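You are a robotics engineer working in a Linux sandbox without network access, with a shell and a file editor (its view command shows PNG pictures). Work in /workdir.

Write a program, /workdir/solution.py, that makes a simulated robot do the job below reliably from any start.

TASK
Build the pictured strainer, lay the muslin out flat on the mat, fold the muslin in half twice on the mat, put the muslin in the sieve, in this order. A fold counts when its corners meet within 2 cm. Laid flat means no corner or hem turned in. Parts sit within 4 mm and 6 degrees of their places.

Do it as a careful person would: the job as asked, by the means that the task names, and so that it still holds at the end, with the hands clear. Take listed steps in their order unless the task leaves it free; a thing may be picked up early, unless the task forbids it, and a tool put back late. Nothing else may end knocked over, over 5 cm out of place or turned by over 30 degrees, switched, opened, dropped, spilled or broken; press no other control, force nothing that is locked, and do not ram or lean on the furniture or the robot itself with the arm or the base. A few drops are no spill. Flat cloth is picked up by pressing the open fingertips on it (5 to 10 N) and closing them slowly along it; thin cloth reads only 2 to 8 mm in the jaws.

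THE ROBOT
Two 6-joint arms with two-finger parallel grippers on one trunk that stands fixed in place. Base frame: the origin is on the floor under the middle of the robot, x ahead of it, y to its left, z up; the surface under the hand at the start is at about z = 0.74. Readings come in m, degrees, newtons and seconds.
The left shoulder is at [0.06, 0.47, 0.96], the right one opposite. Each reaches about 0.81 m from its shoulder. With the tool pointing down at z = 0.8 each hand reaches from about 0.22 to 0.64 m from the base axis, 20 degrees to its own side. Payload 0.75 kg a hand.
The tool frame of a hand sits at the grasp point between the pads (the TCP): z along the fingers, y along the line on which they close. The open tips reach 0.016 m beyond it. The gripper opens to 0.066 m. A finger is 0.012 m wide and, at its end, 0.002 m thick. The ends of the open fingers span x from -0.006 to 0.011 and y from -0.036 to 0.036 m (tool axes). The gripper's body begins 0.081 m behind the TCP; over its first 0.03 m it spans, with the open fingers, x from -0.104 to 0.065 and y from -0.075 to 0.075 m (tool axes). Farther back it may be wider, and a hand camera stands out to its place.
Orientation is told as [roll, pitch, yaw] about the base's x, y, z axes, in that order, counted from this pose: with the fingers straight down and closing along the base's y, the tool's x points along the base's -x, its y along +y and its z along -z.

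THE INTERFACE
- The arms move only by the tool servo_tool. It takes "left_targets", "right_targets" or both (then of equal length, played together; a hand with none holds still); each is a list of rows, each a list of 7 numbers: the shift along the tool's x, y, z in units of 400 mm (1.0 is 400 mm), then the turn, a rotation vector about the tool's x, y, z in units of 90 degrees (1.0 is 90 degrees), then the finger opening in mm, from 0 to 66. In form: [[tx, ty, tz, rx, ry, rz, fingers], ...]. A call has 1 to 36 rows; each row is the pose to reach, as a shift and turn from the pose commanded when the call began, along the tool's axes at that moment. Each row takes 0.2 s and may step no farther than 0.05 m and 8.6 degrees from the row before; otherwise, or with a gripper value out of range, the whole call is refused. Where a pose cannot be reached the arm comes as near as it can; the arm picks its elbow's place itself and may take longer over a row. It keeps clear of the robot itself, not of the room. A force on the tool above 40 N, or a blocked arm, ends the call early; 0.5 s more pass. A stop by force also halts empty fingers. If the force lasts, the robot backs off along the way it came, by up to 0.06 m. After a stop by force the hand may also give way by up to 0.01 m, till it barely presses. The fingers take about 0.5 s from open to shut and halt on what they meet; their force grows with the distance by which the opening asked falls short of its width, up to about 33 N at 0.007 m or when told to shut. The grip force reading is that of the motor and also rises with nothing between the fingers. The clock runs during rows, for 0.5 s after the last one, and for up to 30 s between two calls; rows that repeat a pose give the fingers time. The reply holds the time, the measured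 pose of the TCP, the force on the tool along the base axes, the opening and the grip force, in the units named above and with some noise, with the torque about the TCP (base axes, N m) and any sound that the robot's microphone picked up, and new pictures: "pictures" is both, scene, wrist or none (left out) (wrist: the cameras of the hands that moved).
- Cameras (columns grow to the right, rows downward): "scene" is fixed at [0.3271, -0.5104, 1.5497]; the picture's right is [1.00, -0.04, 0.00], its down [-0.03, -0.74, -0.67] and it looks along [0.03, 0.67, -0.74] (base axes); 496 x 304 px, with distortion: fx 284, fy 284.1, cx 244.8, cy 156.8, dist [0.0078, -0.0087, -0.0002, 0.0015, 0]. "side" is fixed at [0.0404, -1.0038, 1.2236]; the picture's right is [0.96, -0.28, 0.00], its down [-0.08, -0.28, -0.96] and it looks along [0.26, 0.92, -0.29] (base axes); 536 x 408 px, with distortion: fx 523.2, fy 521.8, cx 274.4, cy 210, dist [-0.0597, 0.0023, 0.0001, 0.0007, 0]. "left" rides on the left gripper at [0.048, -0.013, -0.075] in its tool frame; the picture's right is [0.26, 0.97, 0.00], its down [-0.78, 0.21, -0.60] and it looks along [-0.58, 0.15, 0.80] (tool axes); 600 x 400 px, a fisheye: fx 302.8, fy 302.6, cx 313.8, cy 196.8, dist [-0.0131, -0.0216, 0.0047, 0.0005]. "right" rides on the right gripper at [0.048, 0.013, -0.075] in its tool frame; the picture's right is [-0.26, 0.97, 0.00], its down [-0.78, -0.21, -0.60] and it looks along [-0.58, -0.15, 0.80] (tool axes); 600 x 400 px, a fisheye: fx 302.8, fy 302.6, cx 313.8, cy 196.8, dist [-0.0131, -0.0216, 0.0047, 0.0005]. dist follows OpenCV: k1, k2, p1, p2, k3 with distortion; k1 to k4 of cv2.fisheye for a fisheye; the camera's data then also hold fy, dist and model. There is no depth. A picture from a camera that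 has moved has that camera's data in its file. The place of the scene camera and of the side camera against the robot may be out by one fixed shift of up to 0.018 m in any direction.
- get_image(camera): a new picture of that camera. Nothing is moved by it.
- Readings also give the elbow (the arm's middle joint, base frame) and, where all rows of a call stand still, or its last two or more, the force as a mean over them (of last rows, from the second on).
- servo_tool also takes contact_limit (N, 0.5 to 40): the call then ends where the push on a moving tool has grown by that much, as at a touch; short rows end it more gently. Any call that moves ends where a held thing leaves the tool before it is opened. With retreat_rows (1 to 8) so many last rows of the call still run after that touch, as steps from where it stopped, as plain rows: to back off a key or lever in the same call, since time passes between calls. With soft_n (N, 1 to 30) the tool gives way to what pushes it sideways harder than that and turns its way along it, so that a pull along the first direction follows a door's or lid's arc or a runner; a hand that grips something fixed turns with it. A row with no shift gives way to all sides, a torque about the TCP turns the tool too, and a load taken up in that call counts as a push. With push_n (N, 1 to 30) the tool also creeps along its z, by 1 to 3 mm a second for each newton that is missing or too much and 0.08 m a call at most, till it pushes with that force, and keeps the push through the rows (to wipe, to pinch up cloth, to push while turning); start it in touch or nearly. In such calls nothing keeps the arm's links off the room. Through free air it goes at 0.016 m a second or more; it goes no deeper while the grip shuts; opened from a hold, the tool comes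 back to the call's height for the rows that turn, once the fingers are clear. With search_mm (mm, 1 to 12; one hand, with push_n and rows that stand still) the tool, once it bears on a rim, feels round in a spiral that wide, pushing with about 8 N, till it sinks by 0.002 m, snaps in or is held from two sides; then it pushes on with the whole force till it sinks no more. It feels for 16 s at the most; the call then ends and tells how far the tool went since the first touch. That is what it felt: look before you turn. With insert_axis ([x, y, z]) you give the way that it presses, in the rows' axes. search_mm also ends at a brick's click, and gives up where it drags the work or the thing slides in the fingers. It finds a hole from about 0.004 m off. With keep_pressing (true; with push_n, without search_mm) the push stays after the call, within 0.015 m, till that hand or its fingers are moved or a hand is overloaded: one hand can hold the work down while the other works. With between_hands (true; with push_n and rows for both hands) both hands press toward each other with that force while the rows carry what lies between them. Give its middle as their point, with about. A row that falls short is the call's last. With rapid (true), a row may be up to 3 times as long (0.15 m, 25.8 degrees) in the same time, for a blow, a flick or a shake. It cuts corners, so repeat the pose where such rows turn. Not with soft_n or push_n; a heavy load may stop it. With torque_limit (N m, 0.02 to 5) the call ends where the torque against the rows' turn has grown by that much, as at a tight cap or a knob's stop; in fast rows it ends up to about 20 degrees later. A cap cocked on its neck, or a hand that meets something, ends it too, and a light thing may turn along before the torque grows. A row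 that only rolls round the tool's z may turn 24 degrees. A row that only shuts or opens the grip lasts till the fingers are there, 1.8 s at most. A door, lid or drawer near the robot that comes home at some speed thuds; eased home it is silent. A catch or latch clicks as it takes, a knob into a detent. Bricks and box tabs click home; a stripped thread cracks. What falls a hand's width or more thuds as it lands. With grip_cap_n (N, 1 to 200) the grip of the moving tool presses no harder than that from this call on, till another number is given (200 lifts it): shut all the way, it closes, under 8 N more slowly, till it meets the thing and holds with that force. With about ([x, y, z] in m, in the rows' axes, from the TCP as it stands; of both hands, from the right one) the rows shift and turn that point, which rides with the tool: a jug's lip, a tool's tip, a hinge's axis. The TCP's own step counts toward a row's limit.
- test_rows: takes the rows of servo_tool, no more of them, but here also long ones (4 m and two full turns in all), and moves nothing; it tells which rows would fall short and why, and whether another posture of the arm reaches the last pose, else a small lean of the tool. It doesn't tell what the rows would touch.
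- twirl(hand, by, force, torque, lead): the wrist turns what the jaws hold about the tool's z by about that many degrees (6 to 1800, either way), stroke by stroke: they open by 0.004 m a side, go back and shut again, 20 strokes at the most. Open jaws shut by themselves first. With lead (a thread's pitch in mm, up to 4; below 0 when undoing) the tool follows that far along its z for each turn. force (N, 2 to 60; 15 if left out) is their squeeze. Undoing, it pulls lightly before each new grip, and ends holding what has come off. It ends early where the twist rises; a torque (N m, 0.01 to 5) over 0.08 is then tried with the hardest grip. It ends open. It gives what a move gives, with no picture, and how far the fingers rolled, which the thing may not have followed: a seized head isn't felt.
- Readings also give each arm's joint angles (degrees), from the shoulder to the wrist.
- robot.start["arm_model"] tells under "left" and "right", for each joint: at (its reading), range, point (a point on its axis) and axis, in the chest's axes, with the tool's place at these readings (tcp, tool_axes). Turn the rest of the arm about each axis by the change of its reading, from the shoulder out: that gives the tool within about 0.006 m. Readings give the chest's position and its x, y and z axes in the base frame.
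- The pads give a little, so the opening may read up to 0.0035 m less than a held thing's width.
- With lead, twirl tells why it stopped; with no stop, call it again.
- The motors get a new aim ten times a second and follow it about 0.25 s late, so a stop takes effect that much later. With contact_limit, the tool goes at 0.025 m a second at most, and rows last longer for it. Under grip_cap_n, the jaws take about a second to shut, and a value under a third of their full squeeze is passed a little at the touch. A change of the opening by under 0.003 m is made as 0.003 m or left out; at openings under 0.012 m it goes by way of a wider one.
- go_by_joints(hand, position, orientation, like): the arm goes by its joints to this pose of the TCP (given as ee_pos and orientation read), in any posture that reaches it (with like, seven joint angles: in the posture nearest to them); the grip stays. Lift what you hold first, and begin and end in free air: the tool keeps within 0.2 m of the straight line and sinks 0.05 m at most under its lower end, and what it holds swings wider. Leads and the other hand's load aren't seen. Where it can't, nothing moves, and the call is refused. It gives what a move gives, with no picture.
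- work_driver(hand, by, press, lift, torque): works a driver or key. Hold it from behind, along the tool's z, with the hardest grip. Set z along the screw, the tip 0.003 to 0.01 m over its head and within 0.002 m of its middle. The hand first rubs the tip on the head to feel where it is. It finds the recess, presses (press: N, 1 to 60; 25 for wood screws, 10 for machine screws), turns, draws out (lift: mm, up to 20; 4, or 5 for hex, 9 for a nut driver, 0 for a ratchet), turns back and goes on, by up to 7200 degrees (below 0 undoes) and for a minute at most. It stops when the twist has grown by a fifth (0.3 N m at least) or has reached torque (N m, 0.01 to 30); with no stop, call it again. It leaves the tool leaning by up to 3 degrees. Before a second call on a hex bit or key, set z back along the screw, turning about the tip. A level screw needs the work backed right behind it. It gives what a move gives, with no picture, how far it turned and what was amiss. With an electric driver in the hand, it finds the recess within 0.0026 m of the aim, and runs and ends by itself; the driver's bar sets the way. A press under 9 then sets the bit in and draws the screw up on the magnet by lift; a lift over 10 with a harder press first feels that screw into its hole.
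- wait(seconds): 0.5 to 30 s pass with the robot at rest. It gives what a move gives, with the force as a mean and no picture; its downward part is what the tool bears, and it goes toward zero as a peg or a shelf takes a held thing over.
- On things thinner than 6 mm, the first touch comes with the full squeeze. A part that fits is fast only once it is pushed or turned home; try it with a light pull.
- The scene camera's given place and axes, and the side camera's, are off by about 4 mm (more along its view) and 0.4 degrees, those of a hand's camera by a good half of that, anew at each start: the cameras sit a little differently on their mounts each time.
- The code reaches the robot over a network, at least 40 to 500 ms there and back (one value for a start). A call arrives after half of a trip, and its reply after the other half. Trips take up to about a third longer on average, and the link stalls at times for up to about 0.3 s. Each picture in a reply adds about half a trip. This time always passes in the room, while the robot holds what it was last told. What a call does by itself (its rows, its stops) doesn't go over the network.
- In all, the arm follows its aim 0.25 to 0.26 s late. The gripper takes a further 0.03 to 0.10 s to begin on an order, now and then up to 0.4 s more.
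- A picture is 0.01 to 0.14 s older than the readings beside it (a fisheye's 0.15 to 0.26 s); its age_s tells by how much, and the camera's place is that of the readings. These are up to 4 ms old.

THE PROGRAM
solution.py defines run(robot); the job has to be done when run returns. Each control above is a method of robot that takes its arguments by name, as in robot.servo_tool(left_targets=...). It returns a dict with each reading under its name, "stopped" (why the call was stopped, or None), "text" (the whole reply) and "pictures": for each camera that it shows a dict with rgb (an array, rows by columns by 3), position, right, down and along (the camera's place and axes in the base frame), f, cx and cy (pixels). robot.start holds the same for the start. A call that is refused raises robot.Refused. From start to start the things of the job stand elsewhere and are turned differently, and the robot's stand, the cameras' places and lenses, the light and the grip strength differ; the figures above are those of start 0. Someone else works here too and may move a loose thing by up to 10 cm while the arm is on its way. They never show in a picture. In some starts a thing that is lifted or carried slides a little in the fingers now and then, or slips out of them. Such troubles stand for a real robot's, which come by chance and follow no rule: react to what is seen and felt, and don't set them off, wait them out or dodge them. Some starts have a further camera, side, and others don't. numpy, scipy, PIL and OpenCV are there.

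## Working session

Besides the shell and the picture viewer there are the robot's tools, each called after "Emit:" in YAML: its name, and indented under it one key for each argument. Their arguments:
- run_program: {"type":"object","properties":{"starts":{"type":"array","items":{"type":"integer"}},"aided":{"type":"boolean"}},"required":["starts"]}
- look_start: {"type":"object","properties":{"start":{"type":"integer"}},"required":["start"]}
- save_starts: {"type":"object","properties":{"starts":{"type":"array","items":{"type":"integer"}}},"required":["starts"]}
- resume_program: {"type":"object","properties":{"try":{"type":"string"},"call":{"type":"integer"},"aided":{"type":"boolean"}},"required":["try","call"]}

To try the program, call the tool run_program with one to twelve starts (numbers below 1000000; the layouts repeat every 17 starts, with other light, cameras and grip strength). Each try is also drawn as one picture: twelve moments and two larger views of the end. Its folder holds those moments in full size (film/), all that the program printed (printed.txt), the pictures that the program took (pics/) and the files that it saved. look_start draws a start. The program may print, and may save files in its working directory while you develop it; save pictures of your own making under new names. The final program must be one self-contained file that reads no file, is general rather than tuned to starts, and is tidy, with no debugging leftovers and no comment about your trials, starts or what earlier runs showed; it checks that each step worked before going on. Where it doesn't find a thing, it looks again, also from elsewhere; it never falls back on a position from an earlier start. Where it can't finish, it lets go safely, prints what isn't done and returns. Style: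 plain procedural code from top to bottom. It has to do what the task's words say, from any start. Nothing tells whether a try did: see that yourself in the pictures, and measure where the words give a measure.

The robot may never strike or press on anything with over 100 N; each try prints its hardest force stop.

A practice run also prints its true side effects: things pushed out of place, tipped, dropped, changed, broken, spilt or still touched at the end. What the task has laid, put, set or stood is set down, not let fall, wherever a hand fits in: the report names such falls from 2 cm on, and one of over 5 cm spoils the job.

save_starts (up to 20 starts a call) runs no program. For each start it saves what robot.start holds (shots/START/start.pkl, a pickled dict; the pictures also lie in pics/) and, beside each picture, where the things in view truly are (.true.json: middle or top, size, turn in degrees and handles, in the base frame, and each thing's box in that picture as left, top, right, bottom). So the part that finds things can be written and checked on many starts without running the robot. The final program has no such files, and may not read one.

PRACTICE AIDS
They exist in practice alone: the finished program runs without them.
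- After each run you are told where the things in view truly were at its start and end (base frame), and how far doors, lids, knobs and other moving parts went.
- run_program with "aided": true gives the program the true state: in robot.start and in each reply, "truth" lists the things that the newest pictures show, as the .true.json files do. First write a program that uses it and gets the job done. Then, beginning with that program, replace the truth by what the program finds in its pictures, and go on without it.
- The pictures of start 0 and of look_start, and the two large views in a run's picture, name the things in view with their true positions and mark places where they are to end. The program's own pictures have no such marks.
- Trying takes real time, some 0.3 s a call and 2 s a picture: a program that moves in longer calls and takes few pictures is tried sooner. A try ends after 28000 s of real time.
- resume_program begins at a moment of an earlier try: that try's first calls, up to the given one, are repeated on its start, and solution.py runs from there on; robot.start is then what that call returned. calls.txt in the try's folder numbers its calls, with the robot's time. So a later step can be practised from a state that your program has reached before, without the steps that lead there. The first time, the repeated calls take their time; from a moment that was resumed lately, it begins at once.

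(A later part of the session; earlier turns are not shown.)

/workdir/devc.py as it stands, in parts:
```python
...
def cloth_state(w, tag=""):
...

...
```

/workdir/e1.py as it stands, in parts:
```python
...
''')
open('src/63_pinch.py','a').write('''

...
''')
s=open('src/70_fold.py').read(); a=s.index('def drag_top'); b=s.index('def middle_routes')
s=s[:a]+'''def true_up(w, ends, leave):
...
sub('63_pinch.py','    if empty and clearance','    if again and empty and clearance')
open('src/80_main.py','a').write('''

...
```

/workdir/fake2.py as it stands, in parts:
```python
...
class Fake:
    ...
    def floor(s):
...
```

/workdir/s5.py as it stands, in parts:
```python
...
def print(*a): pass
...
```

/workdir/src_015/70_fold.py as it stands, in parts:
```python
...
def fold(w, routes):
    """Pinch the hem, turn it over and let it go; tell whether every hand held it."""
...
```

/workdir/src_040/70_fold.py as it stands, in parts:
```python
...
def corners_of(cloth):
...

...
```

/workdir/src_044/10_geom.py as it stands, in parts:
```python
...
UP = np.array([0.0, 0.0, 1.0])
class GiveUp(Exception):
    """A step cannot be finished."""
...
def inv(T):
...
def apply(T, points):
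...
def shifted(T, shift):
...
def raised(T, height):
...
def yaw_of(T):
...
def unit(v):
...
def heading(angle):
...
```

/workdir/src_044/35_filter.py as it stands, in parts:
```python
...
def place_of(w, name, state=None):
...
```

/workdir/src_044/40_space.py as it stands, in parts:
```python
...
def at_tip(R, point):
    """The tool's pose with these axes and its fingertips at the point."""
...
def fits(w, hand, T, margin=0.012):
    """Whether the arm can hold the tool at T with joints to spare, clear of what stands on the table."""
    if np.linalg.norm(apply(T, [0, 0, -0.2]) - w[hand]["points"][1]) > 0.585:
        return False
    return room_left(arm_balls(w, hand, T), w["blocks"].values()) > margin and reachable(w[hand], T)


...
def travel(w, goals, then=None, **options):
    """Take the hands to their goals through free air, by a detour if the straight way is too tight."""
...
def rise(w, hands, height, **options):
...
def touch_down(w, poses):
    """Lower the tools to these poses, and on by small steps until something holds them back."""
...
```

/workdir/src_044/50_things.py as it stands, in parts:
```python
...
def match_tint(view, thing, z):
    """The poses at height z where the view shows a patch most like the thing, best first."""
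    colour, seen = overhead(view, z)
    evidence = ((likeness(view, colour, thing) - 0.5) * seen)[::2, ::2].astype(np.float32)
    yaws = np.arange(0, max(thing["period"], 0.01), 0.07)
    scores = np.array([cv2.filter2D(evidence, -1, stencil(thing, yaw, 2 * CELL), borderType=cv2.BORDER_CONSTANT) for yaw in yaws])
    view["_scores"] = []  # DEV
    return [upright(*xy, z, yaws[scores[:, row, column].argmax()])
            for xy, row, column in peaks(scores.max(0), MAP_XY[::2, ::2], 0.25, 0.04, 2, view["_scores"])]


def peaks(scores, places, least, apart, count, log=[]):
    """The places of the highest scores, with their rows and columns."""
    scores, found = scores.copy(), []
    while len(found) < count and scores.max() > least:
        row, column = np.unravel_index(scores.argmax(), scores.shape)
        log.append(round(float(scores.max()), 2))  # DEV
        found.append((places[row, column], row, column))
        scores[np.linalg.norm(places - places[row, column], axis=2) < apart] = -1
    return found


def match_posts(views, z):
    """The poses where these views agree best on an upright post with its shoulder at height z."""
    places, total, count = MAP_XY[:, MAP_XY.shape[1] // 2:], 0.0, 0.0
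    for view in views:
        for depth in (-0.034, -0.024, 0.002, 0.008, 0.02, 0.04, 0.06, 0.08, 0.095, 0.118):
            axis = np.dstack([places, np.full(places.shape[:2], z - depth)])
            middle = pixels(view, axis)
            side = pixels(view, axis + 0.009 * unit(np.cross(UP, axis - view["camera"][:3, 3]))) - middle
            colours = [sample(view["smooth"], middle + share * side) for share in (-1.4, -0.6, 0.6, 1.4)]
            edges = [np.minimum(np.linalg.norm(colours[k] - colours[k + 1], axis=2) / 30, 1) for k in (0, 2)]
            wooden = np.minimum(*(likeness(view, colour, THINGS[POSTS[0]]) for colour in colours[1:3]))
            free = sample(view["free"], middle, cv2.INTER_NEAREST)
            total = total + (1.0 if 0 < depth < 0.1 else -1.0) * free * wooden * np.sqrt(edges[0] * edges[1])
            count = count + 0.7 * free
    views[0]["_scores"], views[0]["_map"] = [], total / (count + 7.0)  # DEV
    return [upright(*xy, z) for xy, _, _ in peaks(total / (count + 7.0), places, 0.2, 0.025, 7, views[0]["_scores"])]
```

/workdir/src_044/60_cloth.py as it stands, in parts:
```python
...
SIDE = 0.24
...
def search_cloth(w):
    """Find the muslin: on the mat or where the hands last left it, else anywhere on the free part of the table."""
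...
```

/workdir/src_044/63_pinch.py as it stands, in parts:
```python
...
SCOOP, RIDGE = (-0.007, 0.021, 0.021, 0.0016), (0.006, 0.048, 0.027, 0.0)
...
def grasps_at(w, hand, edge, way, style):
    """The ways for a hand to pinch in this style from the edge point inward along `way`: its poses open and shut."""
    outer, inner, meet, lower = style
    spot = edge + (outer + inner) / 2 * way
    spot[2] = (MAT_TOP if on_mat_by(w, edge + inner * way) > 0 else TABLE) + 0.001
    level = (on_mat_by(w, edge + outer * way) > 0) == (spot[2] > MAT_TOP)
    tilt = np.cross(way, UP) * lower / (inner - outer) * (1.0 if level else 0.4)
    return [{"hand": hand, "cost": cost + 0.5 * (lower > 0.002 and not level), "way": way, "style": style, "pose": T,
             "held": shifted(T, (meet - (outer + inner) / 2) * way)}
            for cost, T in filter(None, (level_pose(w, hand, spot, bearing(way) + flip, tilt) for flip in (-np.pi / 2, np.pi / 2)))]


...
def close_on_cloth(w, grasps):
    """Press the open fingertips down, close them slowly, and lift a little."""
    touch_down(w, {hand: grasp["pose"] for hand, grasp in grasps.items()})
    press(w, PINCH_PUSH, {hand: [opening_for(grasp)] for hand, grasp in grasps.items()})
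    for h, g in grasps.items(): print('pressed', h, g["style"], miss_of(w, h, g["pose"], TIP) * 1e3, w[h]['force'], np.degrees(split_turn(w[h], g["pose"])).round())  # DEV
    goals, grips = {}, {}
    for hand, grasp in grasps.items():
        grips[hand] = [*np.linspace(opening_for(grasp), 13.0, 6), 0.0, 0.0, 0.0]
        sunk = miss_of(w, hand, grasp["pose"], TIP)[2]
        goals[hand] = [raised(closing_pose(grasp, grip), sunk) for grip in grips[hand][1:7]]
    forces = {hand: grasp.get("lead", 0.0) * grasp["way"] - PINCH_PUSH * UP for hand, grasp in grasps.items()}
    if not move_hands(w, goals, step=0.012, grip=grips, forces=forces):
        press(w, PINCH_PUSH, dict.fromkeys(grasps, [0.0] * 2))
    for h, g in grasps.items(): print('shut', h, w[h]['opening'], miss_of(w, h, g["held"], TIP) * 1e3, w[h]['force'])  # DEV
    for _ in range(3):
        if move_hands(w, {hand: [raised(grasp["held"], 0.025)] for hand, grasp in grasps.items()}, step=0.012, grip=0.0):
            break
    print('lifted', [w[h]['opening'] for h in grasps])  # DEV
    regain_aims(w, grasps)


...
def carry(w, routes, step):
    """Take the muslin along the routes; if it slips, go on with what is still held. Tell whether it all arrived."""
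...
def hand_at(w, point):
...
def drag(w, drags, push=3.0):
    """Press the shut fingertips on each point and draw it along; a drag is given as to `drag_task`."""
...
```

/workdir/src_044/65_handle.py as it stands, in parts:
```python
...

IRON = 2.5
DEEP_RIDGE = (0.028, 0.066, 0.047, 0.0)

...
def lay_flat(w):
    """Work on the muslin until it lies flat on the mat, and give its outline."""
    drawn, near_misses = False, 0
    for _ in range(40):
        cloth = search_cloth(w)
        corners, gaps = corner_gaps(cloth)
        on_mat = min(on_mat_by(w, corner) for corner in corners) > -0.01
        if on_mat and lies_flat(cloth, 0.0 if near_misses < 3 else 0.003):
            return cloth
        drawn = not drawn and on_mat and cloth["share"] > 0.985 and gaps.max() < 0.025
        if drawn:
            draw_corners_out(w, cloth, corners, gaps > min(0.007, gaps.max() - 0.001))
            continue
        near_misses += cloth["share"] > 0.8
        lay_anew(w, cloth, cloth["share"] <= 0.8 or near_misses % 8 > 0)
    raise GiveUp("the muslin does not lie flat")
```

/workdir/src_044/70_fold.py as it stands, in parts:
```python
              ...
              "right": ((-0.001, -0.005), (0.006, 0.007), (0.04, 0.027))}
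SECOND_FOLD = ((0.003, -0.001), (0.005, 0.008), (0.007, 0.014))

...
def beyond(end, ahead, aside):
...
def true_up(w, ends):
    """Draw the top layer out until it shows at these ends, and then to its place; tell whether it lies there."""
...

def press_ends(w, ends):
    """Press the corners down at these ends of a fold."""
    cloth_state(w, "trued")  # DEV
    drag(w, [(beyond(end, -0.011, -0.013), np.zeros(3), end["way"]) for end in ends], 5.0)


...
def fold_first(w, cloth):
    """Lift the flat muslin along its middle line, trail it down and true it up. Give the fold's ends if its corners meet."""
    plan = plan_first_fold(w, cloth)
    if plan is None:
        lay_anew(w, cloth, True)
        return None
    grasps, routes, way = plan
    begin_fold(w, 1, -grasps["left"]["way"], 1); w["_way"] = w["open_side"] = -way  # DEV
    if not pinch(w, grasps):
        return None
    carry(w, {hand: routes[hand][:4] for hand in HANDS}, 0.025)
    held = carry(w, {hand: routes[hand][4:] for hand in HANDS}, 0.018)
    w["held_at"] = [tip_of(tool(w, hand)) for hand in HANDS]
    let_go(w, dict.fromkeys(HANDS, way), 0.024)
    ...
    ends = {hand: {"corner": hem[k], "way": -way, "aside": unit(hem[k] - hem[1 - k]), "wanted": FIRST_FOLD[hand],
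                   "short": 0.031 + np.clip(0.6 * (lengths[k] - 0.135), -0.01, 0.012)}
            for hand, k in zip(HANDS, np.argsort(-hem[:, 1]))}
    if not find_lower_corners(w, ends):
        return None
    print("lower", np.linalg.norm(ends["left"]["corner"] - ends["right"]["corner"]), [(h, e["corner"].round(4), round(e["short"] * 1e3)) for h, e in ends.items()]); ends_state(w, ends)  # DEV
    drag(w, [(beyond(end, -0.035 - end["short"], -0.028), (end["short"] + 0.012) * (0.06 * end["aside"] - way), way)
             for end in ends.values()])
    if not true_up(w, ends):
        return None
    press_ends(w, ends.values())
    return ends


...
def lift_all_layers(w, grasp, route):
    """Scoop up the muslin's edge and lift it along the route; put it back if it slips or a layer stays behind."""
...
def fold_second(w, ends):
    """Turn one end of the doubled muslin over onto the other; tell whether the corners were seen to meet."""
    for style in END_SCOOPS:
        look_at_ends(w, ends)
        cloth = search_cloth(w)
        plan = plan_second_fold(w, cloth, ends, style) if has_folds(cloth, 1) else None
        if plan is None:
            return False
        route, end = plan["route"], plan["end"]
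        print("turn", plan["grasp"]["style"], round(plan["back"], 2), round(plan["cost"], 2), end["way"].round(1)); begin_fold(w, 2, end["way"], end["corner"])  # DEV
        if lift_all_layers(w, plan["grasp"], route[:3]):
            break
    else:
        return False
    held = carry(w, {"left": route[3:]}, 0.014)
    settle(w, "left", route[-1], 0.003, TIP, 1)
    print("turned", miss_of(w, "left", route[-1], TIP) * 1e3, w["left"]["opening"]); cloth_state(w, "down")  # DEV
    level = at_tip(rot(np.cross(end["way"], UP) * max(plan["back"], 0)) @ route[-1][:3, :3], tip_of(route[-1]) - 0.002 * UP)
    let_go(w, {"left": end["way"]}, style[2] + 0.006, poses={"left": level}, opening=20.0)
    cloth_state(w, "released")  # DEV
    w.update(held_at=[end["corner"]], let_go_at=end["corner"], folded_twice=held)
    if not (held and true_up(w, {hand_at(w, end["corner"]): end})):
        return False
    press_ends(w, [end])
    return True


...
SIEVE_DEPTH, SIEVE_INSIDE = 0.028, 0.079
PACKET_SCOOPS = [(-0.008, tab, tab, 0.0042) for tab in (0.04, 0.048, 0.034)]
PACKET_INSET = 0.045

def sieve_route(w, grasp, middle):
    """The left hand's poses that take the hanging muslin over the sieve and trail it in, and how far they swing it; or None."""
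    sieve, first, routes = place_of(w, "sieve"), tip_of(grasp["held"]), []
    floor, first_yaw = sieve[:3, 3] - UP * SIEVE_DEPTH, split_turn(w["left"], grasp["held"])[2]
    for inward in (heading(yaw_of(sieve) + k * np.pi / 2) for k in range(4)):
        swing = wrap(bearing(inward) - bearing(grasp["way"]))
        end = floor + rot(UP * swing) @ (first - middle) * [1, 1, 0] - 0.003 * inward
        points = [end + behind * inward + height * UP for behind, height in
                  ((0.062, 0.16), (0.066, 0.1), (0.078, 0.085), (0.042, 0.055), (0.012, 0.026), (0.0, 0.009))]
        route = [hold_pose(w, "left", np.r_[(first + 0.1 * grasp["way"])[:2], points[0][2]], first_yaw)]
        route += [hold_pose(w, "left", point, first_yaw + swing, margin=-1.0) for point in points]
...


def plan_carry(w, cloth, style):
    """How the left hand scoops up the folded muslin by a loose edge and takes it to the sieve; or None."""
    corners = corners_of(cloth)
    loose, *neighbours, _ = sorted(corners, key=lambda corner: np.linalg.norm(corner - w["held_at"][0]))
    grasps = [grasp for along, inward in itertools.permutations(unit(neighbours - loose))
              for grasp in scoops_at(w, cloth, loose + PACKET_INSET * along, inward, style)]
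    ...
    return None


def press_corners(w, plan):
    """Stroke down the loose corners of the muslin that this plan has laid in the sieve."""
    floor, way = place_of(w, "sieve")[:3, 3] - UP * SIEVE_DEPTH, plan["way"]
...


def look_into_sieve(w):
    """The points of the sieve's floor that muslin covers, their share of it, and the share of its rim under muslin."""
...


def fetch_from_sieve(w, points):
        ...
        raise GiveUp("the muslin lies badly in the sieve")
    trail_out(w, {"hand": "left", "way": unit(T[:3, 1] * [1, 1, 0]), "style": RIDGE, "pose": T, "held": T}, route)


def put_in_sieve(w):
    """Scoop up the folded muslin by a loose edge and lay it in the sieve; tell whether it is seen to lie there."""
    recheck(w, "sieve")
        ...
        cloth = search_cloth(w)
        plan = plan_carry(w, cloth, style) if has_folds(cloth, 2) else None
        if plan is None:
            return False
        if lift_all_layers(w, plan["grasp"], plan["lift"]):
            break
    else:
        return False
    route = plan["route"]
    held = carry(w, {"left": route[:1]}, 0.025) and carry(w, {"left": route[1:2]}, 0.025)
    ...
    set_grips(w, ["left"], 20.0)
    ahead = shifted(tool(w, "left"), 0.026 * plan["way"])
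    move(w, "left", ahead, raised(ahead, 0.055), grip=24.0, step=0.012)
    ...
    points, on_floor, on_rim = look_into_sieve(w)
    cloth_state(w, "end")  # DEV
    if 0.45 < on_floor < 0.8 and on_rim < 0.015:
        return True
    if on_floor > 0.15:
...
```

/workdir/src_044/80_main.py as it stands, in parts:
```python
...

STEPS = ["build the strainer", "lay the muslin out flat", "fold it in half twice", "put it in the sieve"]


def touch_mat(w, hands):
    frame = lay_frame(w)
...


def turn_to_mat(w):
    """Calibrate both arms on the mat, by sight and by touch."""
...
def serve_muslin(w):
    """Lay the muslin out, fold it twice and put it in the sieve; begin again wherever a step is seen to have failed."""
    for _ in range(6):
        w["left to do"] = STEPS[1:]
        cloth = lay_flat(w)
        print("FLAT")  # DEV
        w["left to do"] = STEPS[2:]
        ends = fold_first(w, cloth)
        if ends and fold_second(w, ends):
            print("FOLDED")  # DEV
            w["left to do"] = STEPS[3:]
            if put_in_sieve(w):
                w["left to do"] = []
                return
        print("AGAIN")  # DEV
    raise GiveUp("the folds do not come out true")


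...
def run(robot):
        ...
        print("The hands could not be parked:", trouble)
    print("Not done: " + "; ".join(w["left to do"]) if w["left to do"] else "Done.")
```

```bash
cd /workdir && cat t24.py; cat t25.py; cat devc.py | head -60
```

```text
_new_world = new_world
def new_world(robot):
    w = _new_world(robot); w["_until"] = 1130; w["true_corners"] = None
    return w
_turn_to_mat = turn_to_mat
def turn_to_mat(w):
    print("BUILT"); _turn_to_mat(w)

VARIANTS = [("D", (-.008, .046, .046, .003), 0), ("D", (-.008, .046, .046, .0056), 0), ("X", (0., .065, .0325, 0.), 0),
            ("D", (-.008, .028, .028, .0034), 0), ("D", (-.008, .04, .04, .0042), -.009), ("N", (-.008, .036, .036, .0036), 0)]
_lies_flat = lies_flat
def lies_flat(cloth, slack): return _lies_flat(cloth, .003)
def flap_to(w, ahead):
    way = w["_way"]; side = np.cross(UP, way); side *= np.sign(side @ w["open_side"]); r = int(way[1] < 0)
    for _ in range(2):
        c = w["true_corners"]; L2, U1, L1 = c[w["_low"][r]], c[w["_up"][1 - r]], c[w["_low"][1 - r]]
        miss = (L2 + (ahead + .001) * way + .001 * side - (U1 + L1) / 2) * [1, 1, 0]
        if np.linalg.norm(miss) < .0055: return
        drag(w, [(np.r_[L1[:2], MAT_TOP] - .016 * way - .018 * side, miss * 1.1, way)])
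def one_pass(w, k):
    kind, style, ahead = VARIANTS[k]
    flap_to(w, ahead)
    cloth = _search(w); corners = corners_of(cloth); way = w["_way"]; side = np.cross(UP, way); side *= np.sign(side @ w["open_side"])
    loose = max(corners, key=lambda c: c @ (way + side)); nb = max(corners, key=lambda c: c @ (way - side)); nc = max(corners, key=lambda c: c @ (side - way))
    along, inward = unit(nb - loose), unit(nc - loose)
    if kind == "D": grasps = scoops_at(w, cloth, loose + .04 * along, inward, style)
    if kind == "N": grasps = scoops_at(w, cloth, loose + .019 * along, inward, style)
    if kind == "X":
        inward = unit(along + inward); u = np.cross(UP, inward); grasps = grasps_at(w, "left", loose + .024 * inward - .0325 * u, u, style)
    for g in sorted(grasps, key=lambda g: g["cost"]):
        yaw = split_turn(w["left"], g["held"])[2]
        lift = [hold_pose(w, "left", tip_of(g["held"]) + a * inward + h * UP, yaw) for a, h in ((0.008, 0.03), (0.04, 0.065))]
        if all(T is not None for T in lift): break
    else: print("NOPLAN", k); return
    g["lead"] = 4.0 * (kind != "X"); print("carry", style, "VAR", k)
    if not pinch(w, {"left": g}, again=False): print("EMPTY"); return
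    carry(w, {"left": lift}, .014); cloth_state(w, "lifted"); layer_left(w, g)
    carry(w, {"left": [lift[0], raised(g["held"], .007)]}, .014)
    set_grips(w, ["left"], 20.); T = shifted(tool(w, "left"), -(0.0 if kind == "X" else .6) * style[2] * inward)
    move(w, "left", T, raised(T, .06), grip=24., step=.012); cloth_state(w, "putback")
def run(robot):
    w = aided_start(robot); w["_until"] = 760
    try:
        while True:
            cloth = lay_flat(w); print("FLAT"); ends = fold_first(w, cloth)
            if ends and fold_second(w, ends): break
            print("AGAIN")
        print("FOLDED"); k = int(robot.start["left_ee_pos"][0] * 1e4) * 0 + w["var"]
        while _NOW["t"] < 860:
            one_pass(w, k % 6); k += 1
            c = w["true_corners"]
            if np.linalg.norm(c[:, None] - c[None], axis=2).max() > .07: print("RUINED"); break
    except GiveUp as e: print("GIVEUP", e)
    stand_clear(w)

LAYOUT = {(0.409, 0.009): 0, (0.404, 0.049): 1, (0.41, 0.046): 2, (0.428, 0.028): 3, (0.417, 0.051): 4, (0.396, 0.011): 5, (0.397, 0.057): 6, (0.42, 0.081): 7, (0.381, 0.051): 8, (0.424, 0.059): 9, (0.388, 0.019): 10, (0.423, 0.035): 11, (0.439, 0.06): 12, (0.403, 0.031): 13, (0.408, 0.027): 14, (0.409, 0.026): 15, (0.433, 0.051): 16}
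rad = np.radians
def truth(w, name):
    return [t for t in w["reply"].get("truth", []) if t["name"] == name and "centre" in t]
MAT_SHAPE = lambda e: silhouette(rectangle(.15, .15, 0, BLUER, .01), .004, e)
def cloth_state(w, tag=""):
    for t in truth(w, "muslin"):
        c = np.array(t["own_corners"]); w["true_corners"] = c; w["open"] = t.get("lies_open")
        print("  cloth", tag, t["own_corners"], t.get("lies_open"), t.get("top_z"), np.linalg.norm(c - np.roll(c, -1, 0), axis=1).round(3))
        return c
    print("  cloth", tag, "not in view"); return w["true_corners"]

def show_map(w, views, cloth, tr=(), box=(.18, .7, -.36, .26)):
    col = np.zeros(MAP_XY.shape[:2] + (3,)); n = np.zeros(MAP_XY.shape[:2])
    for v in views:
        c, s = overhead(v, .745); col += c * s[..., None]; n += s
    im = np.ascontiguousarray((col / np.maximum(n, 1)[..., None]).clip(0, 255).astype(np.uint8))
    P = lambda p: tuple(np.round((np.asarray(p[:2]) - MAP_START) / CELL).astype(int)[::-1].tolist())
    if cloth:
        for p in cloth['outline']: cv2.circle(im, P(p), 0, (255, 0, 0))
        for j in jutting_points(cloth):
            cv2.line(im, P(j['point']), P(j['point'] + .02 * heading(j['inward'])), (0, 160, 0), 1); cv2.circle(im, P(j['point']), int(2 + 6 * j['likeness']), (0, 160, 0), 1)
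    for t in tr:
        if t['name'] == 'muslin':
            for c in t['own_corners']: cv2.drawMarker(im, P(c), (255, 0, 255), cv2.MARKER_TILTED_CROSS, 7)
    w["_map"] = (im, P, box, "%.2f" % cloth['share'] if cloth else '-')
def save_map(w, marks=(), text=""):
    im, P, box, t = w.pop("_map"); im = im.copy()
    for p in marks: cv2.line(im, P(p[0]), P(p[1]), (0, 0, 255), 5)
    a, b = P([box[0], box[2]]), P([box[1], box[3]])
    im = np.ascontiguousarray(im[a[1]:b[1], a[0]:b[0]][::-1, ::-1]); cv2.putText(im, "%d: %s %s" % (len(_LOG), t, text), (4, 18), 0, .55, (255, 0, 0), 2)
    cv2.imwrite("map_%03d.png" % len(_LOG), im[..., ::-1])
_find_cloth = find_cloth
def find_cloth(w, views):
    c = _find_cloth(w, views); show_map(w, views, c, w["reply"].get("truth", [])); return c
_pinch = pinch
def pinch(w, grasps, again=True):
    if "_map" in w: save_map(w, [[apply(g["pose"], TIP + [0, s * opening_for(g) / 2000, 0]) for s in (-1, 1)] for g in grasps.values()])
    r = _pinch(w, grasps, again); cloth_state(w, "pinched"); return r
def checkpoint(w, tag):
    print("checkpoint", tag); _pickle.dump({k: v for k, v in w.items() if k not in ("robot", "reply", "_map", "last_fit")}, open("ck_%03d.pkl" % len(_LOG), "wb"))
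def aided_start(robot):
    w = new_world(robot); w["chance"] = np.random.default_rng(int(robot.start["left_ee_pos"][0] * 1e4)); w["true_corners"] = None
    mat, base = truth(w, "mat")[0], truth(w, "strainer base")[0]; sv = [t for t in truth(w, "sieve") if t["centre"][2] > .75][0]; w["var"] = LAYOUT[tuple(mat["centre"][:2])]
    for hand in HANDS: reset_aim(w, hand)
    assume(w, "mat", upright(*mat["centre"][:2], .744, wrap(rad(mat["yaw"]), np.pi / 2)), .0004, .0004, .005)
    w["blocks"]["strainer"] = (upright(*base["centre"][:2], .868, rad(base["yaw"])), .122, .096)
    w["blocks"]["sieve0"] = (upright(*base["centre"][:2], .892, rad(base["yaw"])), .088, .088)
    m = place_of(w, "mat")[:3, 3]; w["cloth_limit"] = base["centre"][1] - .125
    for v in watch(w, {h: watch_pose(w, h, m, SIDES[h] * 1.0, .33, .55) for h in HANDS}): observe(w, v, "mat", mat_shape)
    for v in watch(w, {h: watch_pose(w, h, m, -SIDES[h] * 1.75, .4, .42) for h in HANDS}): observe(w, v, "mat", mat_shape)
    feel_height(w, {h: hold_pose(w, h, apply(lay_frame(w), [-.03, SIDES[h] * .1, 0]), yaw_of(lay_frame(w))) for h in HANDS}, MAT_TOP)
    w["held_at"] = []; w["missed_at"] = []; w["true_sieve"] = sv
    return w

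def resumed(robot, path):
    w = _pickle.load(open("/workdir/runs/" + path, "rb")); w["robot"] = robot; take_readings(w, robot.start)
    for h in HANDS: reset_aim(w, h)
    return w
```

```bash
cd /workdir && cat > k15.py <<'EOF'
import glob,re,numpy as np
rows={}
def P(l):
    m=re.search(r'L2(.{11}) \| U2(.{11}) \| U1(.{11}) \| L1(.{11}) \| spread (\d+) planar (\d+)',l)
    if not m: return None
    v=[[int(g[0:4]),int(g[4:8]),int(g[8:11])] for g in m.groups()[:4]]
    return np.array(v),int(m.group(5)),int(m.group(6))
for d in sorted(glob.glob('runs/044_*')):
    L=open(d+'/log.txt').read().split('\n');var=None;seen=None
    for l in L:
        if 'F2 seen' in l: seen=P(l)
        if 'VAR' in l: var=int(l.split()[-1]);before=seen;lif=None
        if var is not None and 'F2 lifted' in l: lif=P(l)
        if var is not None and 'F2 putback' in l:
            rows.setdefault(var,[]).append((d[-2:],before,lif,P(l)));var=None
for v in (0,1,4):
    print('VAR',v)
    for d,b,l,p in rows[v]:
        if l[0][0,2]>40 and l[0][1,2]>40:
            f=lambda r:' '.join('%4d'%x for x in r[0][1:,0])
            print(d,'before',f(b),'s%3d'%b[1],'| lifted',f(l),'z',' '.join('%3d'%x for x in l[0][:,2]),'s%3d'%l[1],'| back',f(p),'s%3d'%p[1])
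EOF
python3 k15.py
```

```text
VAR 0
87 before  -17    2    1 s 32 | lifted  -10   -6  -17 z  64  78  88 101 s 54 | back   -8    1    8 s 37
88 before   -1   -1   -4 s  7 | lifted   -8   -5  -17 z  74  79  81  90 s 25 | back   -1   -3   -7 s 16
89 before    0   -2   -2 s  7 | lifted   -9  -17  -19 z  68  66  85 100 s 39 | back   -1    0   -2 s 19
90 before   -4   -6    1 s 20 | lifted    0  -12  -21 z  75  80  99 115 s 45 | back    1    0   -3 s 26
91 before    8    4   -1 s 10 | lifted    0    5  -11 z  67  75  83 101 s 37 | back    2    2   -3 s 21
91 before   19   12    2 s 20 | lifted    0   -6  -20 z  67  90  89  84 s 26 | back   -1   -4   -5 s 24
94 before   -6    3    5 s 20 | lifted    0   -8  -14 z  79  89  92  98 s 24 | back    3    1    7 s 23
95 before   17   -2   14 s 30 | lifted  -16  -26  -19 z  59  88  66  88 s 36 | back   10  -21   -2 s 33
95 before   12   -4    2 s 23 | lifted   15   -6   -8 z  62  78  78  79 s 25 | back   18  -10   -3 s 30
96 before    4    3   -3 s 21 | lifted    2    2  -21 z  65  73  75  99 s 40 | back    9    8    5 s 24
96 before   24   11    1 s 27 | lifted   12   -3   -5 z  70  76  88  79 s 22 | back   21   15    7 s 25
97 before    5    7   -1 s 11 | lifted   -9  -12   -3 z  68  75  79  75 s 17 | back   13    8    9 s 15
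98 before    2    4    4 s 24 | lifted    5    0  -14 z  73  80  90  98 s 29 | back    2    4    7 s 23
98 before   15  -12    5 s 27 | lifted    5  -16  -19 z  63  68  74 101 s 43 | back    9  -15   -1 s 29
VAR 1
87 before  -21    5    4 s 40 | lifted  -27   -8   -2 z  83  66  88  91 s 47 | back  -22   -1    9 s 54
88 before    2    1   -3 s  7 | lifted   -3   -1  -22 z  74  73  79  88 s 27 | back   -1    0   -5 s 16
89 before   -1    0   -2 s 19 | lifted   -1   -9  -22 z  79  78 101 106 s 36 | back    2   -3   -8 s 28
90 before    3   -1    3 s 14 | lifted    6    1  -31 z  52  78  81 102 s 60 | back   30   28   33 s 45
91 before    2    2   -3 s 21 | lifted   -1    2  -15 z  67  72  85  94 s 31 | back    2    1   -5 s 26
91 before    8    7    5 s 16 | lifted   -9  -22  -31 z  56  85  90 100 s 54 | back    5    6   14 s 33
93 before    0    1   10 s 16 | lifted   -4  -10   -3 z  82  86  92  86 s 21 | back   -2    2   10 s 17
94 before   -1   -3    5 s 15 | lifted  -11  -18  -22 z  69  89  89  94 s 36 | back    9   10   17 s 30
95 before    4  -19    9 s 31 | lifted   -7  -26  -22 z  60  89  66  90 s 37 | back   12  -19    1 s 32
95 before   16   -5    4 s 28 | lifted    3  -10   -5 z  68  81  77  89 s 23 | back   11  -11    1 s 28
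96 before   17   12    0 s 19 | lifted    5    1  -24 z  62  68  81  70 s 31 | back   10    8   -2 s 19
96 before   26   15   -3 s 29 | lifted    5   -3   -8 z  68  64  91  80 s 31 | back   11    8    0 s 28
97 before   11   15   -1 s 20 | lifted   -3  -13  -14 z  57  73  80  90 s 39 | back   13   16   12 s 19
98 before    0    6    5 s  7 | lifted    1    0   -1 z  64  71  73  78 s 14 | back    6    7    6 s 15
98 before    2    4    7 s 23 | lifted   -1   -8  -21 z  70  75  87  97 s 35 | back    2    1    2 s 28
98 before   19   -7   13 s 29 | lifted    7  -15  -21 z  66  75  64  97 s 38 | back   12  -17    2 s 33
VAR 4
87 before   -4    4   -4 s 34 | lifted  -19  -20  -22 z  69  72  99  99 s 42 | back   -6   14   11 s 36
88 before    1   -6   -6 s 12 | lifted   -1   -2  -10 z  75  78  76  75 s 11 | back    0   -2  -14 s 15
89 before   -1   -1   -7 s 11 | lifted   -3   -7  -20 z  72  75  76  75 s 22 | back   -9   -9  -11 s 21
90 before    7   -5   -8 s 47 | lifted   13   -9   -4 z  65  82  87  81 s 37 | back   17    3   -4 s 44
91 before    3   -2  -17 s 25 | lifted    6  -12  -21 z  64  74  89  84 s 29 | back    3   -2   -9 s 24
91 before   -9    4   -8 s 17 | lifted  -13    0  -36 z  67  62  84  76 s 41 | back  -15   12   -5 s 29
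93 before   -2   -4   -6 s 24 | lifted   -4   -6  -16 z  81  89  95  90 s 21 | back   -3   -3   -1 s 24
93 before    4    5    7 s 12 | lifted    5   -2   -4 z  76  73  70  69 s 18 | back   10    1    3 s 13
94 before    4   -6   -7 s 24 | lifted   -4  -17  -23 z  71  79  86  88 s 31 | back   10   10    8 s 18
95 before    3  -11    1 s 16 | lifted   -2  -19  -16 z  55  78  71  82 s 34 | back    8  -11    3 s 28
95 before   16   -6    7 s 34 | lifted  -22  -32  -34 z  55  90  72  77 s 42 | back   22  -11   -2 s 36
96 before   18    4  -16 s 36 | lifted    7  -10   -9 z  58  74  87  72 s 31 | back   15   10   -2 s 24
96 before   18   -3   -3 s 31 | lifted   10  -17  -11 z  71  77  95  81 s 36 | back   12   -5   -5 s 40
98 before   -8   -7  -10 s 17 | lifted  -11  -27  -31 z  70  82  88  88 s 37 | back   -5   -8  -12 s 29
98 before    4  -12    0 s 22 | lifted    7  -26  -27 z  67  76  77  94 s 38 | back   10  -14   -4 s 32
```

```bash
cd /workdir && cat > ed2.py <<'EOF'
def rp(file,a,b):
    s=open(file).read(); assert s.count(a)==1,(file,a,s.count(a)); open(file,'w').write(s.replace(a,b))
f='src/70_fold.py'; p='src/63_pinch.py'; m='src/80_main.py'; h='src/65_handle.py'; t='src/50_things.py'
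rp(f,'''PACKET_SCOOPS = [(-0.008, tab, tab, 0.0042) for tab in (0.04, 0.048, 0.034)]
PACKET_INSET = 0.045''','''PACKET_SCOOPS = [(-0.008, tab, tab, lower) for tab, lower in ((0.046, 0.0046), (0.046, 0.0056), (0.053, 0.0056), (0.046, 0.0034))]
PACKET_INSET, PACKET_SWEEP = 0.04, 4.0''')
rp(f,'SECOND_FOLD = ((0.003, -0.001), (0.005, 0.008), (0.007, 0.014))','SECOND_FOLD = ((0.002, -0.003), (0.005, 0.0065), (0.007, 0.014))')
rp(p,'''"way": way, "style": style, "pose": T,
             "held": shifted(T, (meet - (outer + inner) / 2) * way)}''','''"way": way, "style": style, "sweep": 0.0,
             "pose": T, "held": shifted(T, (meet - (outer + inner) / 2) * way)}''')
rp(p,'grasp.get("lead", 0.0) * grasp["way"]','grasp["sweep"] * grasp["way"]')
rp(f,'''"style": RIDGE, "pose": T, "held": T}, route)''','''"style": RIDGE, "sweep": 0.0, "pose": T, "held": T}, route)''')
rp(f,'''    grasps = [grasp for along, inward in itertools.permutations(unit(neighbours - loose))''','''    grasps = [dict(grasp, sweep=PACKET_SWEEP) for along, inward in itertools.permutations(unit(neighbours - loose))''')
rp(f,'''def plan_carry(w, cloth, style):
    """How the left hand scoops up the folded muslin by a loose edge and takes it to the sieve; or None."""
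    corners = corners_of(cloth)
    loose, *neighbours, _ = sorted(corners, key=lambda corner: np.linalg.norm(corner - w["held_at"][0]))''','''def plan_carry(w, cloth, end, style):
    """How the left hand scoops up the folded muslin next to this end and takes it to the sieve; or None."""
    corners = corners_of(cloth)
    loose, *neighbours, _ = sorted(corners, key=lambda corner: np.linalg.norm(corner - end["corner"]))''')
rp(f,'''    for inward in (heading(yaw_of(sieve) + k * np.pi / 2) for k in range(4)):
        swing''','''    hanging = SIDE / 2 - grasp["style"][2]
    stages = [(hanging - 0.018, 0.155), (hanging - 0.014, hanging + 0.016), (hanging - 0.002, hanging + 0.002),
              (0.53 * hanging, 0.68 * hanging), (0.011, 0.024), (0.0, 0.009)]
    for inward in (heading(yaw_of(sieve) + k * np.pi / 2) for k in range(4)):
        swing''')
rp(f,'''        points = [end + behind * inward + height * UP for behind, height in
                  ((0.062, 0.16), (0.066, 0.1), (0.078, 0.085), (0.042, 0.055), (0.012, 0.026), (0.0, 0.009))]''','''        points = [end + behind * inward + height * UP for behind, height in stages]''')
rp(f,'''def press_corners(w, plan):
    """Stroke down the loose corners of the muslin that this plan has laid in the sieve."""''','''def stroke_tab(w, plan):
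    """Stroke down the tab by which this plan has laid the muslin in the sieve."""''')
rp(f,'''def look_into_sieve(w):''','''def press_in_sieve(w, plan, points):
    """Press down the loose corners of the muslin that covers these points of the sieve's floor."""
    sieve, out = place_of(w, "sieve"), unit(plan["loose"])
    corner = np.r_[points[np.argsort(points @ out[:2])[-12:]].mean(0), sieve[2, 3]]
    spot = np.clip(apply(inv(sieve), corner - 0.014 * out), -0.054, 0.054) + UP * (0.008 - SIEVE_DEPTH)
    T = at_tip(plan["route"][-1][:3, :3], apply(sieve, spot))
    travel(w, {"left": raised(T, 0.08)}, {"left": [raised(T, 0.014)]}, grip=0.0)
    touch_down(w, {"left": T})
    rise(w, ["left"], 0.07)


def look_into_sieve(w):''')
rp(f,'''def put_in_sieve(w):
    """Scoop up the folded muslin by a loose edge and lay it in the sieve; tell whether it is seen to lie there."""''','''def put_in_sieve(w, end):
    """Scoop up the folded muslin next to its loose end and lay it in the sieve; tell whether it is seen to lie there."""''')
rp(f,'plan = plan_carry(w, cloth, style) if','plan = plan_carry(w, cloth, end, style) if')
rp(f,'''        if lift_all_layers(w, plan["grasp"], plan["lift"]):
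            break
''','''        if lift_all_layers(w, plan["grasp"], plan["lift"]):
            break
        if not close_ends(w, {hand_at(w, end["corner"]): end}):
            return False
''')
rp(f,'0.026 * plan["way"])','0.7 * style[2] * plan["way"])')
rp(f,'''        press_corners(w, plan)
''','''        stroke_tab(w, plan)
''')
rp(f,'''    cloth_state(w, "end")  # DEV
    if 0.45 < on_floor < 0.8 and on_rim < 0.015:
        return True''','''    cloth_state(w, "stroked")  # DEV
    if 0.45 < on_floor < 0.8 and on_rim < 0.015:
        press_in_sieve(w, plan, points)
        cloth_state(w, "end")  # DEV
        return True''')
rp(f,'''def press_ends(w, ends):
    """Press the corners down at these ends of a fold."""
    cloth_state(w, "trued")  # DEV
    drag(w, [(beyond(end, -0.011, -0.013), np.zeros(3), end["way"]) for end in ends], 5.0)
''','''def close_ends(w, ends):
    """True up these ends of a fold and press their corners down; tell whether the corners meet."""
    if not true_up(w, ends):
        return False
    cloth_state(w, "trued")  # DEV
    drag(w, [(beyond(end, -0.011, -0.013), np.zeros(3), end["way"]) for end in ends.values()], 5.0)
    return True
''')
rp(f,'''    if not true_up(w, ends):
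        return None
    press_ends(w, ends.values())
    return ends
''','''    return ends if close_ends(w, ends) else None
''')
rp(f,'''    """Turn one end of the doubled muslin over onto the other; tell whether the corners were seen to meet."""''','''    """Turn one end of the doubled muslin over onto the other. Give the new fold's loose end if its corners meet."""''')
rp(f,'''        if plan is None:
            return False
        route, end = plan["route"], plan["end"]''','''        if plan is None:
            return None
        route, end = plan["route"], plan["end"]''')
rp(f,'''    else:
        return False
    held = carry(w, {"left": route[3:]}, 0.014)''','''    else:
        return None
    held = carry(w, {"left": route[3:]}, 0.014)''')
rp(f,'''    if not (held and true_up(w, {hand_at(w, end["corner"]): end})):
        return False
    press_ends(w, [end])
    return True
''','''    return end if held and close_ends(w, {hand_at(w, end["corner"]): end}) else None
''')
rp(h,'''    for _ in range(40):
        cloth = search_cloth(w)''','''    while w["reply"]["t"] < TIME_ALLOWED:
        cloth = search_cloth(w)''')
rp(h,'raise GiveUp("the muslin does not lie flat")','raise GiveUp("the time allowed for the muslin is up")')
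rp(h,'IRON = 2.5\n','IRON, TIME_ALLOWED = 2.5, 2000.0\n')
rp(m,'''def touch_mat(w, hands):''','''def tick_off(w):
    print("Done after %.0f s: %s" % (w["reply"]["t"], w["left to do"].pop(0)))


def touch_mat(w, hands):''')
rp(m,'''    for _ in range(6):
        w["left to do"] = STEPS[1:]
        cloth = lay_flat(w)
        print("FLAT")  # DEV
        w["left to do"] = STEPS[2:]
        ends = fold_first(w, cloth)
        if ends and fold_second(w, ends):
            print("FOLDED")  # DEV
            w["left to do"] = STEPS[3:]
            if put_in_sieve(w):
                w["left to do"] = []
                return
        print("AGAIN")  # DEV
    raise GiveUp("the folds do not come out true")
''','''    while True:
        cloth = lay_flat(w)
        print("FLAT")  # DEV
        tick_off(w)
        ends = fold_first(w, cloth)
        if ends:
            tick_off(w)
            end = fold_second(w, ends)
            if end:
                print("FOLDED")  # DEV
                tick_off(w)
                if put_in_sieve(w, end):
                    tick_off(w)
                    return
        print("AGAIN")  # DEV
        print("Could not %s; beginning again with the muslin" % w["left to do"][0])
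        w["left to do"] = STEPS[1:]
''')
rp(m,'"fold it in half twice"','"fold it in half", "fold it in half again"')
rp(m,'''    w["left to do"] = STEPS
''','''    w["left to do"] = list(STEPS)
''')
rp(m,'''        w["left to do"] = STEPS[1:]
        turn_to_mat(w)''','''        tick_off(w)
        turn_to_mat(w)''')
rp(m,'else "Done.")','else "All done.")')
rp(t,'''    view["_scores"] = []  # DEV
''','')
rp(t,', 0.25, 0.04, 2, view["_scores"])]',', 0.25, 0.04, 2)]')
rp(t,'count, log=[]):','count):')
rp(t,'''        log.append(round(float(scores.max()), 2))  # DEV
''','')
rp(t,'''    views[0]["_scores"], views[0]["_map"] = [], total / (count + 7.0)  # DEV
''','')
rp(t,', 7, views[0]["_scores"])]',', 7)]')
EOF
python3 ed2.py && cat src/40_space.py && sed -n 60,140p devc.py
```

```text
# ---------------------------------------------------------------- room to move

TIP = np.array([0.002, 0.0, 0.015])
HAND_BALLS = np.array([[0.003, 0, -0.015, 0.016], [0.003, -0.02, -0.05, 0.024], [0.003, 0.02, -0.05, 0.024],
                       [0, -0.052, -0.088, 0.028], [0, 0, -0.088, 0.03], [0, 0.052, -0.088, 0.028],
                       [0.045, 0, -0.086, 0.024], [-0.05, 0, -0.13, 0.026], [-0.092, 0, -0.122, 0.03],
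                       [0, 0, -0.13, 0.042], [0, 0, -0.17, 0.04], [0, 0, -0.2, 0.04]])
PLATFORM = (upright(-0.122, 0.0, 0.84), 0.3, 0.6)


def at_tip(R, point):
    """The tool's pose with these axes and its fingertips at the point."""
    return pose(R, np.asarray(point, float) - R @ TIP)


def tip_of(T):
    return apply(T, TIP)


def outward(w, hand, point):
    return bearing(np.asarray(point) - w[hand]["points"][1])


def arm_balls(w, hand, T):
    """Balls (x, y, z, radius) that cover the hand at T and its forearm."""
    shoulder, wrist = w[hand]["points"][1], apply(T, [0, 0, -0.2])
    span = wrist - shoulder
    rise = np.sqrt(max(0.303 ** 2 - span @ span / 4, 0.0))
    elbow = shoulder + span / 2 + rise * unit(UP - unit(span) * unit(span)[2])
    forearm = wrist + np.linspace(0.15, 1.0, 6)[:, None] * (elbow - wrist)
    return np.vstack([np.c_[apply(T, HAND_BALLS[:, :3]), HAND_BALLS[:, 3]], np.c_[forearm, np.full(6, 0.045)]])


def room_left(balls, blocks):
    """The least gap between the balls and upright blocks, each given as (pose of its top, half length, half width)."""
    gaps = [balls[3:, 2] - balls[3:, 3] - TABLE]
    for top, half_x, half_y in [*blocks, PLATFORM]:
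        local = apply(inv(top), balls[:, :3])
        beyond = np.c_[np.abs(local[:, :2]) - [half_x, half_y], local[:, 2]]
        gaps.append(np.linalg.norm(np.maximum(beyond, 0), axis=1) - balls[:, 3])
    return min(gap.min() for gap in gaps)


def gap_between(a, b):
    return (np.linalg.norm(a[:, None, :3] - b[None, :, :3], axis=2) - a[:, None, 3] - b[None, :, 3]).min()


def fits(w, hand, T, margin=0.012):
    """Whether the arm can hold the tool at T with joints to spare, clear of what stands on the table."""
    if np.linalg.norm(apply(T, [0, 0, -0.2]) - w[hand]["points"][1]) > 0.585:
        return False
    return room_left(arm_balls(w, hand, T), w["blocks"].values()) > margin and reachable(w[hand], T)


def hold_pose(w, hand, point, yaw, pitch=0.0, margin=0.012):
    """The pose that fits with the fingertips at the point, leaning least from this yaw and pitch; or None."""
    way = outward(w, hand, point)
    for lean in np.radians(np.arange(0, 66, 5)):
        for turn in (0.0, np.pi, 0.8, -0.8, 2.3, -2.3) if 0 < lean < 0.55 else (0.0,):
            T = at_tip(rot(heading(way + turn - np.pi / 2) * lean) @ tool_axes(yaw, pitch), point)
            if fits(w, hand, T, margin):
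                return T
    return None


def watch_pose(w, hand, target, turn, distance, least=0.0, ahead=0.3):
    """A pose that fits, from which the hand's camera looks down on the target as steeply as it can."""
    way = outward(w, hand, target)
    in_tool = w[hand]["mount"][:3, 3] + distance * np.array([-np.sin(ahead), 0.0, np.cos(ahead)])
    for lean in np.arange(least, 1.1, 0.07):
        R = rot(heading(way - np.pi / 2) * lean) @ tool_axes(way + turn, ahead)
        T = pose(R, np.asarray(target, float) - R @ in_tool)
        if fits(w, hand, T, 0.03):
            return T
    return None


def park(w, hand):
    return pose(tool_axes(-SIDES[hand] * 1.3, -0.2), [0.32, SIDES[hand] * 0.33, 1.05])


def clearance(w, poses):
    """The least gap that the hands, at these poses or where they are, leave to each other and to what stands there."""
    balls = [arm_balls(w, hand, poses[hand] if hand in poses else tool(w, hand)) for hand in HANDS]
    return min(gap_between(*balls), *(room_left(own, w["blocks"].values()) for own in balls))


def tightest(w, starts, route):
    paths, still = lay_path(w, starts, route, 0.04), {hand: tool(w, hand) for hand in HANDS}
    return min(clearance(w, {**still, **dict(zip(paths, poses))}) for poses in zip(*paths.values()))


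def travel(w, goals, then=None, **options):
    """Take the hands to their goals through free air, by a detour if the straight way is too tight."""
    regain_aims(w, goals)
    starts = {hand: tool(w, hand) for hand in goals}
    enough, routes = min(0.02, clearance(w, goals) - 0.002, clearance(w, starts) - 0.002), []
    for aside, up in ((0, 0), (0.04, 0), (0, 0.06), (0.08, 0), (0.06, 0.08), (0.12, 0.04), (0, 0.16), (0.12, 0.16)):
        route = {hand: [shifted(T, [0, SIDES[hand] * aside, up]) for T in (starts[hand], goal) if aside or up] + [goal]
                 for hand, goal in goals.items()}
        routes.append((tightest(w, starts, route), route))
        if routes[-1][0] >= enough:
            break
    route = max(routes, key=lambda pair: pair[0])[1]
    if max(r[0] for r in routes) < enough: print("TIGHT", max(r[0] for r in routes))  # DEV
    return move_hands(w, {hand: route[hand] + (then[hand] if then else []) for hand in goals}, **{"step": 0.042, **options})


def learn_touch(w, hand, height, doubt=0.0007):
    """Update the filter with the fingertips being at this height."""
    def tip_height(state):
        return tip_of(tool(w, hand, state=state))[2]

    J = np.array([tip_height(w["state"] + 1e-6 * d) - tip_height(w["state"]) for d in np.eye(len(w["state"]))]) / 1e-6
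    gain = w["doubt"] @ J / (J @ w["doubt"] @ J + doubt ** 2)
    print("touch", hand, (tip_height(w["state"]) - height) * 1e3, np.sqrt(J @ w["doubt"] @ J) * 1e3)  # DEV
    w["state"] = w["state"] + gain * (height - tip_height(w["state"]))
    w["doubt"] = w["doubt"] - np.outer(gain, J @ w["doubt"])


def press(w, force, openings):
    """Bear down with this force where the tools are, while each hand's fingers take its openings."""
    aims = within_row_limits(w, {hand: [pressing_aim(w[hand], w[hand]["q"], force)] * len(own) for hand, own in openings.items()})
    return play(w, aims, {hand: [own[0]] * (len(aims[hand]) - len(own)) + own for hand, own in openings.items()})


def watch(w, poses):
    """Go to these poses with open fingers and take a view from each."""
    if not travel(w, poses, grip=OPEN, pictures="wrist"):
        rise(w, poses, 0.06)
        travel(w, poses, grip=OPEN, pictures="wrist")
    pictures = w["reply"]["pictures"]
    return [make_view(w, hand, pictures[hand]) if hand in pictures else look(w, hand) for hand in poses]


def rise(w, hands, height, **options):
    return move_hands(w, {hand: [raised(tool(w, hand), height)] for hand in hands}, **options)


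def touch_down(w, poses):
    """Lower the tools to these poses, and on by small steps until something holds them back."""
    goals = {hand: raised(T, -0.003) for hand, T in poses.items()}
    for _ in range(8):
        move_hands(w, {hand: [T] for hand, T in goals.items()}, step=0.005)
        print("down", *[(h, round(miss_of(w, h, T, TIP)[2] * 1e3, 1), w[h]["force"][2]) for h, T in goals.items()])  # DEV
        goals = {hand: raised(T, -0.004) for hand, T in goals.items() if miss_of(w, hand, T, TIP)[2] < 0.002}
        if not goals:
            break


def feel_height(w, spots, height):
    """Touch a bare surface of known height with the shut fingertips, to learn where these are."""
    travel(w, {hand: raised(T, 0.07) for hand, T in spots.items()}, {hand: [raised(T, 0.018)] for hand, T in spots.items()},
           grip=0.0, learn=True)
    touch_down(w, {hand: raised(T, 0.009) for hand, T in spots.items()})
    press(w, 6.0, dict.fromkeys(spots, [0.0] * 2))
    for hand in spots:
        learn_touch(w, hand, height)
    rise(w, spots, 0.07)
    return w
_SHOTS = []
def snap(w, hand, point, tag, size=70, view=None):
    v = view or look(w, hand); u = pixels(v, np.array(point))
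    im = cv2.resize(cv2.getRectSubPix(v["rgb"], (2 * size, 2 * size), tuple(map(float, u))), (220, 220), interpolation=cv2.INTER_CUBIC)
    im = np.ascontiguousarray((255 * (im[::-1, ::-1] / 255.) ** 1.5).astype(np.uint8)); cv2.putText(im, tag, (3, 14), 0, .5, (255, 0, 0), 1); _SHOTS.append(im)
    M = np.zeros((220 * ((len(_SHOTS) + 7) // 8), 1760, 3), np.uint8)
    for k, i in enumerate(_SHOTS): M[k // 8 * 220:k // 8 * 220 + 220, k % 8 * 220:k % 8 * 220 + 220] = i
    cv2.imwrite("snaps.png", M[..., ::-1])

def variant():
    import os
    for k in range(99):
        try: os.close(os.open("/workdir/lock/%d" % k, os.O_CREAT | os.O_EXCL)); print("variant", k, _time.time()); return k
        except FileExistsError: pass

def see(w, target):
    cloth = look_at_cloth(w, target); cloth_state(w, "seen %.2f" % cloth["share"])
    corners, miss = four_sides(cloth); gaps = corner_gaps(cloth)[1]
    print("quad", miss, side_lengths(corners), "gaps", (gaps * 1e3).round())
    return cloth, corners, miss, gaps

TRUE_NAME = {"base": "strainer base", "dish": "drip dish", "can": "catch can", "hopper": "tin hopper", "sieve": "sieve", "mat": "mat", **dict.fromkeys(POSTS, "strainer post")}
def part_state(w, name, tag, held=None):
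    T = tool(w, "left") @ held if held is not None else place_of(w, name); th = THINGS[name]
    c = apply(T, [0, 0, (th["above"] - th["below"]) / 2]); b = truth(w, "strainer base"); ts = truth(w, TRUE_NAME[name])
    if not ts: print("  true", name, tag, "not in view"); return
    t = min(ts, key=lambda t: np.linalg.norm(t["centre"] - c))
    if b: w["true_base"] = b[0]
    b = w["true_base"]; B = upright(*b["centre"][:2], .756, rad(b["yaw"])); own = place_of(w, "base"); own = upright(*own[:3, 3], yaw_of(B) + wrap(yaw_of(own) - yaw_of(B), np.pi))
    print("  true", name, tag, "in base", (apply(inv(B), t["centre"]) * 1e3).round(1), "yaw", wrap(rad(t["yaw"] - b["yaw"]), th["period"] or 7).round(3), "tilt", t.get("tilt"), "believed", (apply(inv(own), c) * 1e3).round(1), "tilt", np.degrees(np.arccos(min(T[2, 2], 1))).round(1), "base", b["centre"], b["yaw"])
```

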